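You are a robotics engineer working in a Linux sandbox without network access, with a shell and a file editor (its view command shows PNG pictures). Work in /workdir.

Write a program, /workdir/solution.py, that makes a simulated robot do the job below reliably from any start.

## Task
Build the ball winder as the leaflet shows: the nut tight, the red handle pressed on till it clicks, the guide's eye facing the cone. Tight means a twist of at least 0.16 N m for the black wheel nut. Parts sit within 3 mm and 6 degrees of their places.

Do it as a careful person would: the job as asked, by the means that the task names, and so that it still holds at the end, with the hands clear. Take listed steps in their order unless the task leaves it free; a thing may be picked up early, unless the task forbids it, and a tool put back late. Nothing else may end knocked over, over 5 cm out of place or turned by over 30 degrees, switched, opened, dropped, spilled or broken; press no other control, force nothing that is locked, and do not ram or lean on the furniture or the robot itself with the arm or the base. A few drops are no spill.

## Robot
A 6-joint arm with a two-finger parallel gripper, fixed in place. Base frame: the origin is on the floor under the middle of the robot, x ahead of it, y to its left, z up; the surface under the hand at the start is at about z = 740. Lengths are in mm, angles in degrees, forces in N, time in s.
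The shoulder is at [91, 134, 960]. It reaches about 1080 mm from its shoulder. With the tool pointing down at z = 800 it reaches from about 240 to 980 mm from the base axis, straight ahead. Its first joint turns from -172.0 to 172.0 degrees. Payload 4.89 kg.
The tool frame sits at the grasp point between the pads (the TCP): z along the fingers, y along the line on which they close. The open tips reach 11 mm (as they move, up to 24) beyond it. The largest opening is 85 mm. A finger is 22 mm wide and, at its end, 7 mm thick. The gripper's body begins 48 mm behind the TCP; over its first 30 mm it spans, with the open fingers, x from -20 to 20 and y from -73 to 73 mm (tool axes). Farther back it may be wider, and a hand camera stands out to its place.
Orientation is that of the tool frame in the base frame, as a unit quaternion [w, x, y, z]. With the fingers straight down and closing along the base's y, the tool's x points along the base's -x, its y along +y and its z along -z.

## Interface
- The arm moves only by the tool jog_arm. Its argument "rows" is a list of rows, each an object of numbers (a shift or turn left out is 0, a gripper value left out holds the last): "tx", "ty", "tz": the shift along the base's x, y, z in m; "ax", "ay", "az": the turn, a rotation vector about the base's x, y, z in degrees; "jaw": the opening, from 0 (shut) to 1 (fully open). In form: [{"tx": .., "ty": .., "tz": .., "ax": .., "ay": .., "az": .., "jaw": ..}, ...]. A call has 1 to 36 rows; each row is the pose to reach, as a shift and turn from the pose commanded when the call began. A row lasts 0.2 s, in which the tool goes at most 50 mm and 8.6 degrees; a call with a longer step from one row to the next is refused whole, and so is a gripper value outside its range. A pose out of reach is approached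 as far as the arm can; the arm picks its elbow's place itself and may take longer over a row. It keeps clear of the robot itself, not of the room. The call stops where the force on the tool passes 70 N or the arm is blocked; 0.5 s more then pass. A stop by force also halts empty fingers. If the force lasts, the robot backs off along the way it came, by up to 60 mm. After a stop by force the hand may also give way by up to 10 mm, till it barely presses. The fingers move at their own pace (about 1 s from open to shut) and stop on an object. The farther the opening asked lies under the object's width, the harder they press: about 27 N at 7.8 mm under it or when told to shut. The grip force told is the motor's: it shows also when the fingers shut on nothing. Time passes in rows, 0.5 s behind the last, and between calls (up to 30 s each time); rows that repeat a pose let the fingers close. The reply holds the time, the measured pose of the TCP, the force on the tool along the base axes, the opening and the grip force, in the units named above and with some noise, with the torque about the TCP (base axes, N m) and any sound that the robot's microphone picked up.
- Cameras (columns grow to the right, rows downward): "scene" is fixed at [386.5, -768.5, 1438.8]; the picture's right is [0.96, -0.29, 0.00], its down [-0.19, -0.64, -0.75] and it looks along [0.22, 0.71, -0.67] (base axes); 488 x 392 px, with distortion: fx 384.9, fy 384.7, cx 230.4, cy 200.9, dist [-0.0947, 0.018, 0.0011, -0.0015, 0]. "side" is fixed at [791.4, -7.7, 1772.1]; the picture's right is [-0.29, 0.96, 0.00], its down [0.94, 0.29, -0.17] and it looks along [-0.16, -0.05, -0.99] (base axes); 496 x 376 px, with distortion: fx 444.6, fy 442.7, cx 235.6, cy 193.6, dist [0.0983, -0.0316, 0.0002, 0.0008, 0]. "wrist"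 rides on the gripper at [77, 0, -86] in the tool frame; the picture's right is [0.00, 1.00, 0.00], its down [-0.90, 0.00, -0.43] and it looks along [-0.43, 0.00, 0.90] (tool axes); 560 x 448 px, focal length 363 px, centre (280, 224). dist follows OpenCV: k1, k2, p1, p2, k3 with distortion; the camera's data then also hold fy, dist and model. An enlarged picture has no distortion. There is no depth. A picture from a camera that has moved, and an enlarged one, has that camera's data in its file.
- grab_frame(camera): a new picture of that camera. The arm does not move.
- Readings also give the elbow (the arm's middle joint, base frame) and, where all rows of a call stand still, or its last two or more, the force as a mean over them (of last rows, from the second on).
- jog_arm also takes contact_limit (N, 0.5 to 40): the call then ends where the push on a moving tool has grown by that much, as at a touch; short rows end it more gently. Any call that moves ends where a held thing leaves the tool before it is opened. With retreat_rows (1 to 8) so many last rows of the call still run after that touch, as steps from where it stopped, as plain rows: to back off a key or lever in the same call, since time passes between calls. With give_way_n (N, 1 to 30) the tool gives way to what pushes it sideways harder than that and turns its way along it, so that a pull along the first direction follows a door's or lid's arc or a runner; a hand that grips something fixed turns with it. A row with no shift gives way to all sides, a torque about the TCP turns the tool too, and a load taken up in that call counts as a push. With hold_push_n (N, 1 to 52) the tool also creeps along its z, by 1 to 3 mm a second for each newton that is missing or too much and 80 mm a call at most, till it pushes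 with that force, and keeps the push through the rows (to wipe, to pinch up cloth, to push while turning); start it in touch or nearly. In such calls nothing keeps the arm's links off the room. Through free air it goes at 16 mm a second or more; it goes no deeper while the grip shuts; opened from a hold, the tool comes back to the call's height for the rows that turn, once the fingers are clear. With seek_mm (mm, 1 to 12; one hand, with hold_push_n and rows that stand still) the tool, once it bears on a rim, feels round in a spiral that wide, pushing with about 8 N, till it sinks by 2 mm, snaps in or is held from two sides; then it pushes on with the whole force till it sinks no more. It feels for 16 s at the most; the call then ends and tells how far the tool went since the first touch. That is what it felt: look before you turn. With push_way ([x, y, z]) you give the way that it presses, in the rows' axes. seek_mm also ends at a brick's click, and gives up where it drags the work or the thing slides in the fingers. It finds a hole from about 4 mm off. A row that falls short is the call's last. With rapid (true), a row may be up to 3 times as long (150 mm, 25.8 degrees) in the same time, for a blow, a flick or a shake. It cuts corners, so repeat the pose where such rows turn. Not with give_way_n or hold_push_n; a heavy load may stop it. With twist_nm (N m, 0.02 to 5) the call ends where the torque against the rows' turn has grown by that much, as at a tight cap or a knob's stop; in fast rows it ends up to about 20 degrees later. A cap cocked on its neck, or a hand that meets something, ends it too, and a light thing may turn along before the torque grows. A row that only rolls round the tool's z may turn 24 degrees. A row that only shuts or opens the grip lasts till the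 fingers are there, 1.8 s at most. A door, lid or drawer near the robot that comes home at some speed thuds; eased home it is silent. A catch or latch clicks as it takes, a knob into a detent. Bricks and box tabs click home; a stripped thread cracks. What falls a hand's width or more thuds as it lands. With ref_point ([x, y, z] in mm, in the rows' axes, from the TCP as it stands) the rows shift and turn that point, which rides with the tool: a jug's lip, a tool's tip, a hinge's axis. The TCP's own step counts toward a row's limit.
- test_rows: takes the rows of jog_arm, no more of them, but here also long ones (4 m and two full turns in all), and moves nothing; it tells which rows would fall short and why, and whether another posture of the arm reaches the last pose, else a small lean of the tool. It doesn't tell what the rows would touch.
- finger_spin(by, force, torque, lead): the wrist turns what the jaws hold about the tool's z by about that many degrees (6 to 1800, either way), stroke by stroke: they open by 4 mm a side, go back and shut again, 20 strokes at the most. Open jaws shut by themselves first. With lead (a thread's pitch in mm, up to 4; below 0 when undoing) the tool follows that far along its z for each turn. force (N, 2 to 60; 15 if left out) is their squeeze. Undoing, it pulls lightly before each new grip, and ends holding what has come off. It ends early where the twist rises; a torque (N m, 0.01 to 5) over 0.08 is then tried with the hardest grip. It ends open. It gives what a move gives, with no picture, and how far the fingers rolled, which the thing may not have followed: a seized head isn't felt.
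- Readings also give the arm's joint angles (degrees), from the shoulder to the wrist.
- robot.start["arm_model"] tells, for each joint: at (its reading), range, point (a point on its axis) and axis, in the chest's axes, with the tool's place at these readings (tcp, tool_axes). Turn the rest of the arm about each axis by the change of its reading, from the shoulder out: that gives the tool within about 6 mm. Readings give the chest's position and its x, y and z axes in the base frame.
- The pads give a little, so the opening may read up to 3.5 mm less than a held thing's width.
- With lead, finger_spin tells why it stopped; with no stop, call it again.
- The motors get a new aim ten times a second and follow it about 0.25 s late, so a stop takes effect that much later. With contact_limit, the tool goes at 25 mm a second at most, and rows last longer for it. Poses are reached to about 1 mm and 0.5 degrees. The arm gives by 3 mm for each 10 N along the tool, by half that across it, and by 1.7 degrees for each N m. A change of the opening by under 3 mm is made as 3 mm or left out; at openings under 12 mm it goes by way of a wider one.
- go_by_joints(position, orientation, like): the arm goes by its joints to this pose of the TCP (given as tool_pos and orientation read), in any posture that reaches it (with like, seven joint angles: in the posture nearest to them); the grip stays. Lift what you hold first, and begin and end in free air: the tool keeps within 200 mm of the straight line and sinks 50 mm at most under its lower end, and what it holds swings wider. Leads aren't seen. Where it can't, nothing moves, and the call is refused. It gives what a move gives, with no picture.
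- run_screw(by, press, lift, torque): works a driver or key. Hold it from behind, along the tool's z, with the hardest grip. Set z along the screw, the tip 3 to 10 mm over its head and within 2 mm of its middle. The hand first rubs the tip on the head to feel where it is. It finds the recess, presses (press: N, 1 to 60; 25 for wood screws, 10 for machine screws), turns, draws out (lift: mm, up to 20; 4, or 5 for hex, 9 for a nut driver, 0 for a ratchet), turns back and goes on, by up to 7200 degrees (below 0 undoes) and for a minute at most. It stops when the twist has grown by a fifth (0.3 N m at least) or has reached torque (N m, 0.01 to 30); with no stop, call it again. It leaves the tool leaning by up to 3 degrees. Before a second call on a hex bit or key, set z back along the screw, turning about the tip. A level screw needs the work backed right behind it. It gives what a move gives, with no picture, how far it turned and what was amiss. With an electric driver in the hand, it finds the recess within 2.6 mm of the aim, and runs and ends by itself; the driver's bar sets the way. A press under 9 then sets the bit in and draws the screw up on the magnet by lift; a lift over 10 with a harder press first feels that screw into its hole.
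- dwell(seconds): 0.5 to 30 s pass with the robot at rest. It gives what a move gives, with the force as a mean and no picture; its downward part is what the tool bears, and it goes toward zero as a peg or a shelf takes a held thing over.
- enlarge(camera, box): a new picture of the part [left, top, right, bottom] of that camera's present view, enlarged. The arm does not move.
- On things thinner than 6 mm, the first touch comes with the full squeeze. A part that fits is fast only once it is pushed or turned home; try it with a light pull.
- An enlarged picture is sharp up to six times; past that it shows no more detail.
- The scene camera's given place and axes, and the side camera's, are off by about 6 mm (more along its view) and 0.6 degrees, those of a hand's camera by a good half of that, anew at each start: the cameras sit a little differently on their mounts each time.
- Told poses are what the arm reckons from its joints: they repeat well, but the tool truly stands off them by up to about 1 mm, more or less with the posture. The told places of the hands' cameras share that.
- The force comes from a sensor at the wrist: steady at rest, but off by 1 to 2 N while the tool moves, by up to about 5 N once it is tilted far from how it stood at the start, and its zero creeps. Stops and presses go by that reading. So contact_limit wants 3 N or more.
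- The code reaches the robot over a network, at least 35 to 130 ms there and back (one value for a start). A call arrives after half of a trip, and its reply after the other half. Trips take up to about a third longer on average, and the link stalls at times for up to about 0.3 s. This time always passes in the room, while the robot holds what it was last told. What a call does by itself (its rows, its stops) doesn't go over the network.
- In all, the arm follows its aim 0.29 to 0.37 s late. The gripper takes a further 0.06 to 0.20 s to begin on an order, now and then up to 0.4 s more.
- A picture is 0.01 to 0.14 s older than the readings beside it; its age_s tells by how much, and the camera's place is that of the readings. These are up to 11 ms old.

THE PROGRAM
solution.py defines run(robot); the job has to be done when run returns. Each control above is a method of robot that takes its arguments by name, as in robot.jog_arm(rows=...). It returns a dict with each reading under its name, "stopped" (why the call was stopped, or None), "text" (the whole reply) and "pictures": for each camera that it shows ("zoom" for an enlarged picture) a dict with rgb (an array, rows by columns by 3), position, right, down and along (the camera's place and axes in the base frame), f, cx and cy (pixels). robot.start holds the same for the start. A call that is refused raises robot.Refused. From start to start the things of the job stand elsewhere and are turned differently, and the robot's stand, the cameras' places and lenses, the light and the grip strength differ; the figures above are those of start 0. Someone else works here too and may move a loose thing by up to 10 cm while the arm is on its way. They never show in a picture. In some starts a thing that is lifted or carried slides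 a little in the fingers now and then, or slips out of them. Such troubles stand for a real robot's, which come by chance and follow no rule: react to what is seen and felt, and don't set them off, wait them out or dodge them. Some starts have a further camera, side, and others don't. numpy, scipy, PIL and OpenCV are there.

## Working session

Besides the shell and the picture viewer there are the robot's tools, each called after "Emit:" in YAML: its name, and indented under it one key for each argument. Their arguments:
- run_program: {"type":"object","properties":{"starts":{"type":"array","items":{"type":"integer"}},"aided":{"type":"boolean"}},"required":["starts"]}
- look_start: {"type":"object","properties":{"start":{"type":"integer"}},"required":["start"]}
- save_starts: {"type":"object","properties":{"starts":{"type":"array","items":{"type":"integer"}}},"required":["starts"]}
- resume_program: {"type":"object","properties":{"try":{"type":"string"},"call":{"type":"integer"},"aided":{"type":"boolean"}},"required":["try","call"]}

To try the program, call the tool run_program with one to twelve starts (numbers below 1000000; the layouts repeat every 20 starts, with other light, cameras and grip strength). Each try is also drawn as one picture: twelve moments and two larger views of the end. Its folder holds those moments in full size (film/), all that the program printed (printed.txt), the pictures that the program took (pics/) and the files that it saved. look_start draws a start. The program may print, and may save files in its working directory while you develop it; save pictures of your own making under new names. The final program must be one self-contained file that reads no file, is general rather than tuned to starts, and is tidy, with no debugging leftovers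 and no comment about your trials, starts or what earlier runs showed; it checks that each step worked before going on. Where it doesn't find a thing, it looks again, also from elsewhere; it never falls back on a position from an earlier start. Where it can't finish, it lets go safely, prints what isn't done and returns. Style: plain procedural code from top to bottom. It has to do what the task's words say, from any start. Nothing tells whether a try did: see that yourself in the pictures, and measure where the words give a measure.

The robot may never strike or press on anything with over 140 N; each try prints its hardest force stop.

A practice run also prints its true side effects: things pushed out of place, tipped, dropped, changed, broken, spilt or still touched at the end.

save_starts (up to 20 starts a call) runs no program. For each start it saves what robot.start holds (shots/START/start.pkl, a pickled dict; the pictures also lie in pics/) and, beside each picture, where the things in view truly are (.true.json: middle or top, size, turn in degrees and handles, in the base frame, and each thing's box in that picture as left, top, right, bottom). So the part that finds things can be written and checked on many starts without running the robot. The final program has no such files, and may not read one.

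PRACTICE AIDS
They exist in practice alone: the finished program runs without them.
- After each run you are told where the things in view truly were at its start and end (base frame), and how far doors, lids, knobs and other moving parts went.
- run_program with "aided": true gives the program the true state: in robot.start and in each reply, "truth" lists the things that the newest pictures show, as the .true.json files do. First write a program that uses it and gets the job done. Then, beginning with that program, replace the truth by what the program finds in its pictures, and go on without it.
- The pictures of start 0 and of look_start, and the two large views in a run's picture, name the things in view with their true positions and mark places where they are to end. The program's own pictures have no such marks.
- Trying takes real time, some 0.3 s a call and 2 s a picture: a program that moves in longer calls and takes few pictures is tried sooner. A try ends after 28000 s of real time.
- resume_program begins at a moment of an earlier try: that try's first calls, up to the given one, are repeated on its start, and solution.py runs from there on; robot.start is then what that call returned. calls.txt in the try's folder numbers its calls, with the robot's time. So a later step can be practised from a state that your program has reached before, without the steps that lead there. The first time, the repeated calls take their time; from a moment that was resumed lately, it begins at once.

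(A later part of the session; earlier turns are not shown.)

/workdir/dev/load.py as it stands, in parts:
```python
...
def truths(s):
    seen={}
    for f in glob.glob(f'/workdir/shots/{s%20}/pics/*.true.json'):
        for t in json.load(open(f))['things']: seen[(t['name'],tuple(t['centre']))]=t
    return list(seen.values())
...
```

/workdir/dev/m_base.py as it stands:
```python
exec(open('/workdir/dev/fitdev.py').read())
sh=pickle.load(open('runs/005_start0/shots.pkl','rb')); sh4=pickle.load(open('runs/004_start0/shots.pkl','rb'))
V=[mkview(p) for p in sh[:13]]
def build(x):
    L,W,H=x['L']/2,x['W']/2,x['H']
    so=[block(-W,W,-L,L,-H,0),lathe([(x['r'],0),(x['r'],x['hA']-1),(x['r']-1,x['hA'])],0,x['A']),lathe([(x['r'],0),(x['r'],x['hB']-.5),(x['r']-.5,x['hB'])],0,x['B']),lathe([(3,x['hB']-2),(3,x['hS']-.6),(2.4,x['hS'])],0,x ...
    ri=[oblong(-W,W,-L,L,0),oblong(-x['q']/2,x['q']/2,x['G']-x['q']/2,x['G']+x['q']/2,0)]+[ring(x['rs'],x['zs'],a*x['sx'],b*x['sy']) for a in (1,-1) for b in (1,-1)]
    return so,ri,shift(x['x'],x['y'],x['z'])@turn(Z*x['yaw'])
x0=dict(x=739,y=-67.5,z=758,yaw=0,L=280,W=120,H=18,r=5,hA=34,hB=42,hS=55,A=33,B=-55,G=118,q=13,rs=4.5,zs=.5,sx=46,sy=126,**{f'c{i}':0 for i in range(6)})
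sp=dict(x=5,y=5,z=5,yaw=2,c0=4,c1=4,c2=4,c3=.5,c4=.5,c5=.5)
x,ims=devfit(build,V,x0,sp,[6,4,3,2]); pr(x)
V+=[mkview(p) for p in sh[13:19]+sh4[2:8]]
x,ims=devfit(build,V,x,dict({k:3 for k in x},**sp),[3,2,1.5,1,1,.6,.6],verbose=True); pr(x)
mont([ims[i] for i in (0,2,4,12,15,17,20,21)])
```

View /workdir/pics/m.png

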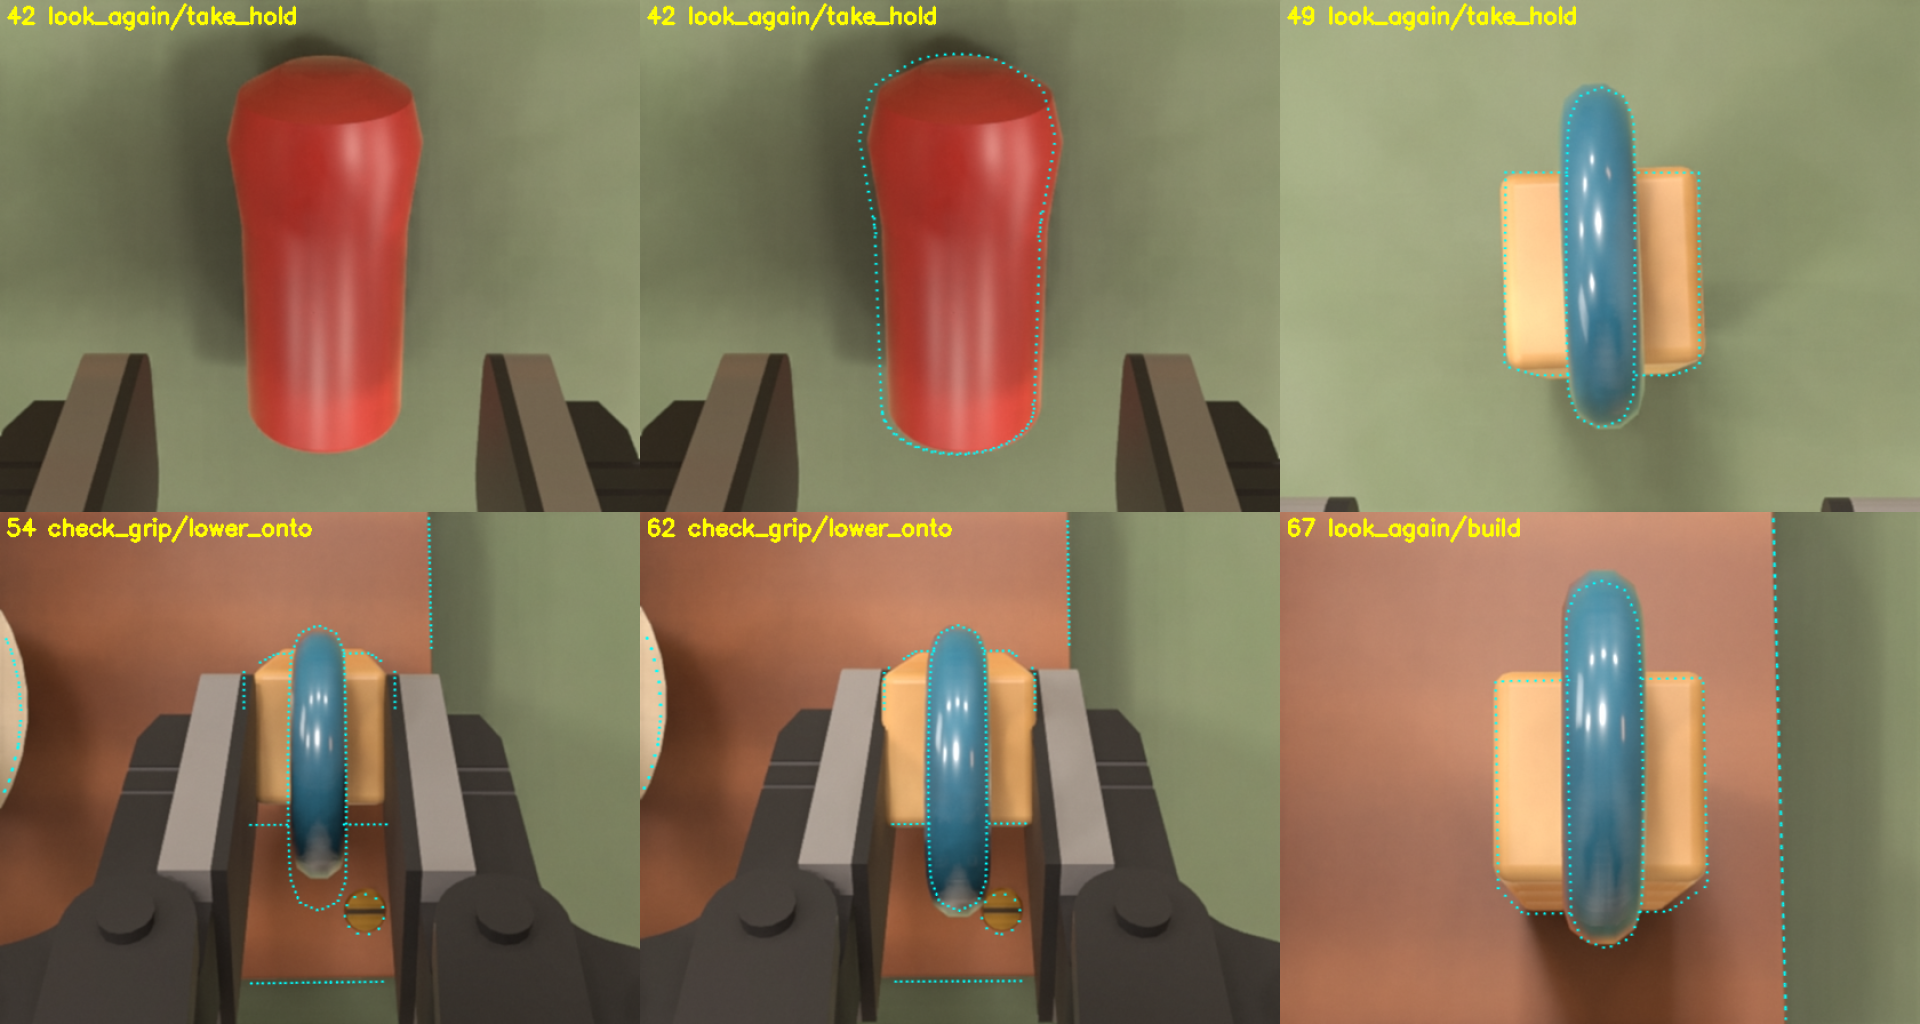

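```bash
cd /workdir; python3 - <<'E'
import pickle
s=pickle.load(open('shots/0/start.pkl','rb'))
print([k for k in s]); print(s['arm_model'])
exec(open('dev/load.py').read())
for t in truths(0): print(t['name'],t['size'],t.get('foot_top_z'),t['centre'])
E
sed -n '150,175p' runs/013_start0/calls.txt | cut -c1-200; cat dev/fitdev.py; cat dev/m_parts.py
```

```text
['stopped', 'text', 't', 'tool_pos', 'orientation', 'ft_force', 'moment', 'width', 'gripper_force', 'joint angles', 'elbow', 'chest position', 'chest axes', 'pictures', 'arm_model']
{'at': [-13.07, 7.89, 0.0, 95.63, 103.64, 89.97, -13.09], 'range': [[-170.0, 170.0], [-95.0, 112.0], [0.0, 0.0], [2.0, 164.0], [-66.0, 273.0], [-170.0, 170.0], [-175.0, 175.0]], 'point': [[60.0, 0.0, 0.0], [91.2, 134.4, 0.0], [91.2, 134.4, 0.0], [118.4, -6.4, 421.0], [489.7, -92.6, 329.3], [518.4, 31.1, 329.3], [616.0, 8.5, 229.5]], 'axis': [[0.0, 0.0, 1.0], [0.2262, 0.9741, 0.0], [0.0, 0.0, 0.0], [0.2262, 0.9741, 0.0], [-0.2262, -0.9741, 0.0], [-0.9741, 0.2262, -0.0021], [0.0021, 0.0, -1.0]], 'slides': [False, False, False, False, False, False, False], 'tcp': [616.3, 8.5, 87.5], 'tool_axes': [[-1.0, -0.0003, -0.0021], [-0.0003, 1.0, 0.0], [0.0021, 0.0, -1.0]]}
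brass bush [28.0, 28.0, 10.0] [740.0, 750.0] [578.0, 59.0, 745.0]
brass bush [28.0, 28.0, 10.0] [740.0, 750.0] [583.0, -23.0, 745.0]
drive wheel [140.0, 140.0, 36.0] [740.0, 776.0] [716.0, -284.0, 758.0]
slanted spindle head [36.0, 36.0, 71.0] [740.0, 811.0] [692.0, 194.0, 776.0]
winding cone [68.0, 68.0, 86.0] [740.0, 826.0] [774.0, 204.0, 783.0]
yarn guide [18.0, 31.0, 112.0] [740.0, 852.0] [565.0, -362.0, 796.0]
black wheel nut [28.0, 28.0, 14.0] [740.0, 754.0] [545.0, -132.0, 747.0]
red crank handle [25.0, 25.0, 51.0] [736.0, 767.0] [509.0, -428.0, 752.0]
ball winder leaflet [420.0, 193.0, 265.0] [740.0, 1005.0] [991.0, -3.0, 873.0]
150 449.4 s enlarge
151 453.8 s jog_arm
152 455.1 s jog_arm
153 458.6 s jog_arm
154 458.7 s grab_frame
155 460.8 s jog_arm
156 462.9 s jog_arm
157 463.0 s grab_frame
158 463.4 s enlarge
159 465.7 s jog_arm
160 468.4 s jog_arm
161 468.4 s enlarge
162 472.7 s jog_arm
163 473.9 s jog_arm
164 480.9 s jog_arm
165 481.0 s enlarge
166 482.7 s jog_arm
167 482.8 s enlarge
168 484.9 s jog_arm
169 502.1 s jog_arm
170 504.0 s jog_arm
171 504.1 s enlarge
172 506.4 s jog_arm
173 523.6 s jog_arm
174 525.7 s jog_arm
175 525.8 s enlarge
import pickle,sys
exec(open('/workdir/src/a_geom.py').read()); exec(open('/workdir/dev/c_fit_old.py').read())
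from PIL import Image
np.set_printoptions(precision=2,suppress=True,linewidth=200)
def fingers(w):
    tip=24.4-13*((w-12)/73)**2.2 if w>12 else 24.4
    s=[]
    for k in (1,-1):
        s.append(block(-11,11,w/2,w/2+8,tip-38,tip)*[1,k,1])
        s.append(np.vstack([oblong(-14,14,w/2,w/2+16,tip-33),oblong(-20,20,w/2-2,w/2+40,tip-50),oblong(-20,20,5,73,-60)])*[1,k,1])
    return shape(s)
def mkview(p):
    lab=cv2.cvtColor(p['rgb'].astype(np.float32)/255,cv2.COLOR_RGB2Lab)*np.float32([1,1.5,1.5])
    A=np.array([p['right'],p['down'],p['along']]).T; U,_,V=np.linalg.svd(A)
    told=np.eye(4); told[:3,:3]=U@V; told[:3,3]=p['position']
    tool=np.eye(4); tool[:3,:3]=p['R']; tool[:3,3]=p['p']
    return dict(lab=lab,rgb=p['rgb'],f=p['f'],middle=np.array([p['cx']-.5,p['cy']-.5]),told=told,tool=tool,slopes={},covers=[(fingers(p['r']['width']),inverse(told)@tool,4.0)],tag=p['tag'])
def devfit(build,views,x0,spread,reaches,cam=None,verbose=False):
    """build(x)->(solids,rims,pose); x dict; keys c0..c5 are the mount"""
    keys=[k for k in x0 if spread.get(k,0)>0]; x=dict(x0)
    def eye(x,v):
        k=[id(u) for u in views].index(id(v))
        return np.diag([1,1,1/(1+x.get('f',0)/100),1])@nudge([x.get(f'v{k}_{i}',0) for i in range(6)])@inverse(v['told']@nudge([x[f'c{i}'] for i in range(6)] if cam is None else cam))
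    for reach in reaches:
        so,ri,T=build(x); th=shape(so,ri); marks=[]
        for v in views:
            P=eye(x,v)@T; a,b,s,n=outline(th,P,v,400)
            pts=carry(P,th['points'][a]*(1-s)+th['points'][b]*s); pl=pixels(v,pts); mm=pts[:,2].mean()/v['f']
            off,w=nearest_edges(v,pl,n,max(reach/mm,1.5)); marks.append((a,b,s,n,pl+off[:,None]*n,w,mm))
        def res(z,split=False):
            y=dict(x,**dict(zip(keys,z))); so,ri,T=build(y); pts=np.vstack(list(so)+list(ri)); out=[]
            for v,(a,b,s,n,t,w,mm) in zip(views,marks):
                d=((pixels(v,carry(eye(y,v)@T,pts[a]*(1-s)+pts[b]*s))-t)*n).sum(1)*mm
                out.append((d,w) if split else d*w/max(reach/3,.15))
            if split: return out
            return np.concatenate(out+[[(y[k]-x0[k])/spread[k] for k in keys]])
        z=least_squares(res,[x[k] for k in keys],loss='cauchy',max_nfev=15).x; x.update(zip(keys,z))
    if verbose:
        for v,(d,w) in zip(views,res(z,True)): print(v['tag'],len(d),'good %.2f'%np.mean((w>.3)&(abs(d)<.5)),'med %.2f'%np.median(abs(d[w>.3])))
    so,ri,T=build(x); th=shape(so,ri); ims=[]
    for v in views:
        P=eye(x,v)@T; a,b,s,n=outline(th,P,v,200); pl=pixels(v,carry(P,th['points'][a]*(1-s)+th['points'][b]*s))
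        im=v['rgb'].copy()
        for q in pl: cv2.circle(im,tuple((q*16).astype(int).tolist()),10,(0,255,255),-1,cv2.LINE_AA,4)
        ims.append(im)
    return x,ims
def mont(ims,cols=4,w=500,name='m'):
    h=w*4//5; ims=[cv2.resize(i,(w,h),interpolation=cv2.INTER_AREA) for i in ims]
    while len(ims)%cols: ims.append(np.zeros((h,w,3),np.uint8))
    Image.fromarray(np.vstack([np.hstack(ims[i:i+cols]) for i in range(0,len(ims),cols)])).save(f'/workdir/pics/{name}.png')
def pr(x): print({k:round(float(v),2) for k,v in x.items() if '_' not in k})
exec(open('/workdir/dev/m_base.py').read().split("x,ims=devfit")[0])
x0['z']=757; sp['z']=0
x,ims=devfit(build,V,x0,sp,[6,4,3,2])
V+=[mkview(p) for p in sh[13:19]+sh4[2:8]]
x,ims=devfit(build,V,x,dict({k:3 for k in x},**sp),[3,2,1.5,1,1,.6,.6]); pr(x)
cam=[x[f'c{i}'] for i in range(6)]
sh6=pickle.load(open('runs/006_start0/shots.pkl','rb'))
def VV(tag): return [mkview(p) for p in sh4+sh6 if p['tag']==tag]
out=[]
def go(tag,build,x0,pose_keys,show,fixed=()):
    V=VV(tag); x,ims=devfit(build,V,x0,{k:5 for k in pose_keys},[4,3,2],cam)
    x,ims=devfit(build,V,x,{k:(0 if k in fixed else 3) for k in x},[3,2,2,1.5,1,1,.6,.6],cam,True); print(tag); pr(x); out.extend(ims[i] for i in show)
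def P(x): return shift(x['x'],x['y'],x['z'])@turn(Z*x.get('yaw',0))
go('bush',lambda x:([lathe([(x['r'],0),(x['r'],9.5),(x['r']-.5,10)])],[ring(x['h'],10),ring(x['r']-.5,10)],P(x)),dict(x=583,y=-23,z=740,r=14,h=5.4),'xyz',[1])
go('nut',lambda x:([lathe([(x['r'],0),(x['r'],13),(x['r']-1,14)])],[ring(x['h'],14)],P(x)),dict(x=545,y=-132,z=740,r=14,h=3.3),'xyz',[0])
def spindle(x):
    top=ring(x['r'],0); top[:,2]=x['h']-top[:,0]*np.tan(np.radians(x['a']))
    F=shift(x['o'],0,x['h'])@turn(Y*x['a'])
    return [np.vstack([ring(x['r'],0),top]),carry(F,lathe([(x['p'],0),(x['p'],x['l']-1),(x['p']-1,x['l'])]))],[top],P(x)
go('spindle',spindle,dict(x=692,y=194,z=740,yaw=-47,r=18,h=42,a=20,o=0,p=5,l=30),['x','y','yaw'],[1,2,3],'z')
go('cone',lambda x:([lathe([(x['R'],0),(x['R'],x['t'])]),lathe([(x['r0'],x['t']),(x['r1'],x['h1']),(x['r2'],x['h'])])],[ring(x['R'],x['t'])],P(x)),dict(x=774,y=204,z=740,R=34,t=3,r0=19,r1=15,h1=83,r2=12,h=86),'xyz',[1,2])
go('wheel',lambda x:([lathe([(x['R'],0),(x['R'],x['t'])],corners=64),lathe([(x['r'],x['t']),(x['r'],x['h'])]),lathe([(x['p'],x['t']),(x['p'],x['hp']-.8),(x['p']-.8,x['hp'])],x['e'])],[ring(x['R'],x['t'],corners=64),ring(x['r'],x['h']),ring(x['b'],x['h'])],P(x)),dict(x=717,y=-284,z=740,yaw=-77,R=70,t=13,r=17,h=30,p=4,hp=36,e=42,b=5.4),['x','y','yaw'],[1,2,3],'z')
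def guide(x):
    a=np.arange(32)*np.pi/16; Rr=x['R']; t=x['t']
    tor=np.vstack([np.stack([np.full(32,t*np.sin(b)),(Rr-t+t*np.cos(b))*np.cos(a),x['c']+(Rr-t+t*np.cos(b))*np.sin(a)],1) for b in np.radians([-90,-60,-30,0,30,60,90])])
    w,q=x['w']/2,x['q']/2
    return [block(-q,q,-q,q,0,x['h0']),block(-x['v']/2,x['v']/2,-w,w,x['h0'],x['h1']),tor],[],P(x)
go('guide',guide,dict(x=565,y=-362,z=740,yaw=37,R=15.5,t=3,c=96.5,w=18,v=18,q=12,h0=14,h1=82),['x','y','z','yaw'],[0,3,4])
def handle(x):
    return [lathe([(x['r']-.3,0),(x['r'],.5),(x['r'],x['h1']+1)]),lathe([(x['r']-2,x['h1']-12),(x['r'],x['h1']),(x['R'],x['h2']),(x['r3'],x['h3']),(x['r4'],x['h'])])],[ring(x['r'],0),ring(x['b'],0)],P(x)@turn(Y*x['tilt'])@shift(0,0,-25.5)
go('handle',handle,dict(x=510,y=-428,z=752,yaw=-6.3,tilt=88,r=11,R=12.5,h1=31,h2=42,h3=48,r3=10.5,r4=7,h=51,b=4.5),['x','y','yaw'],[1,2,3],'z')
mont(out,4,450)
```

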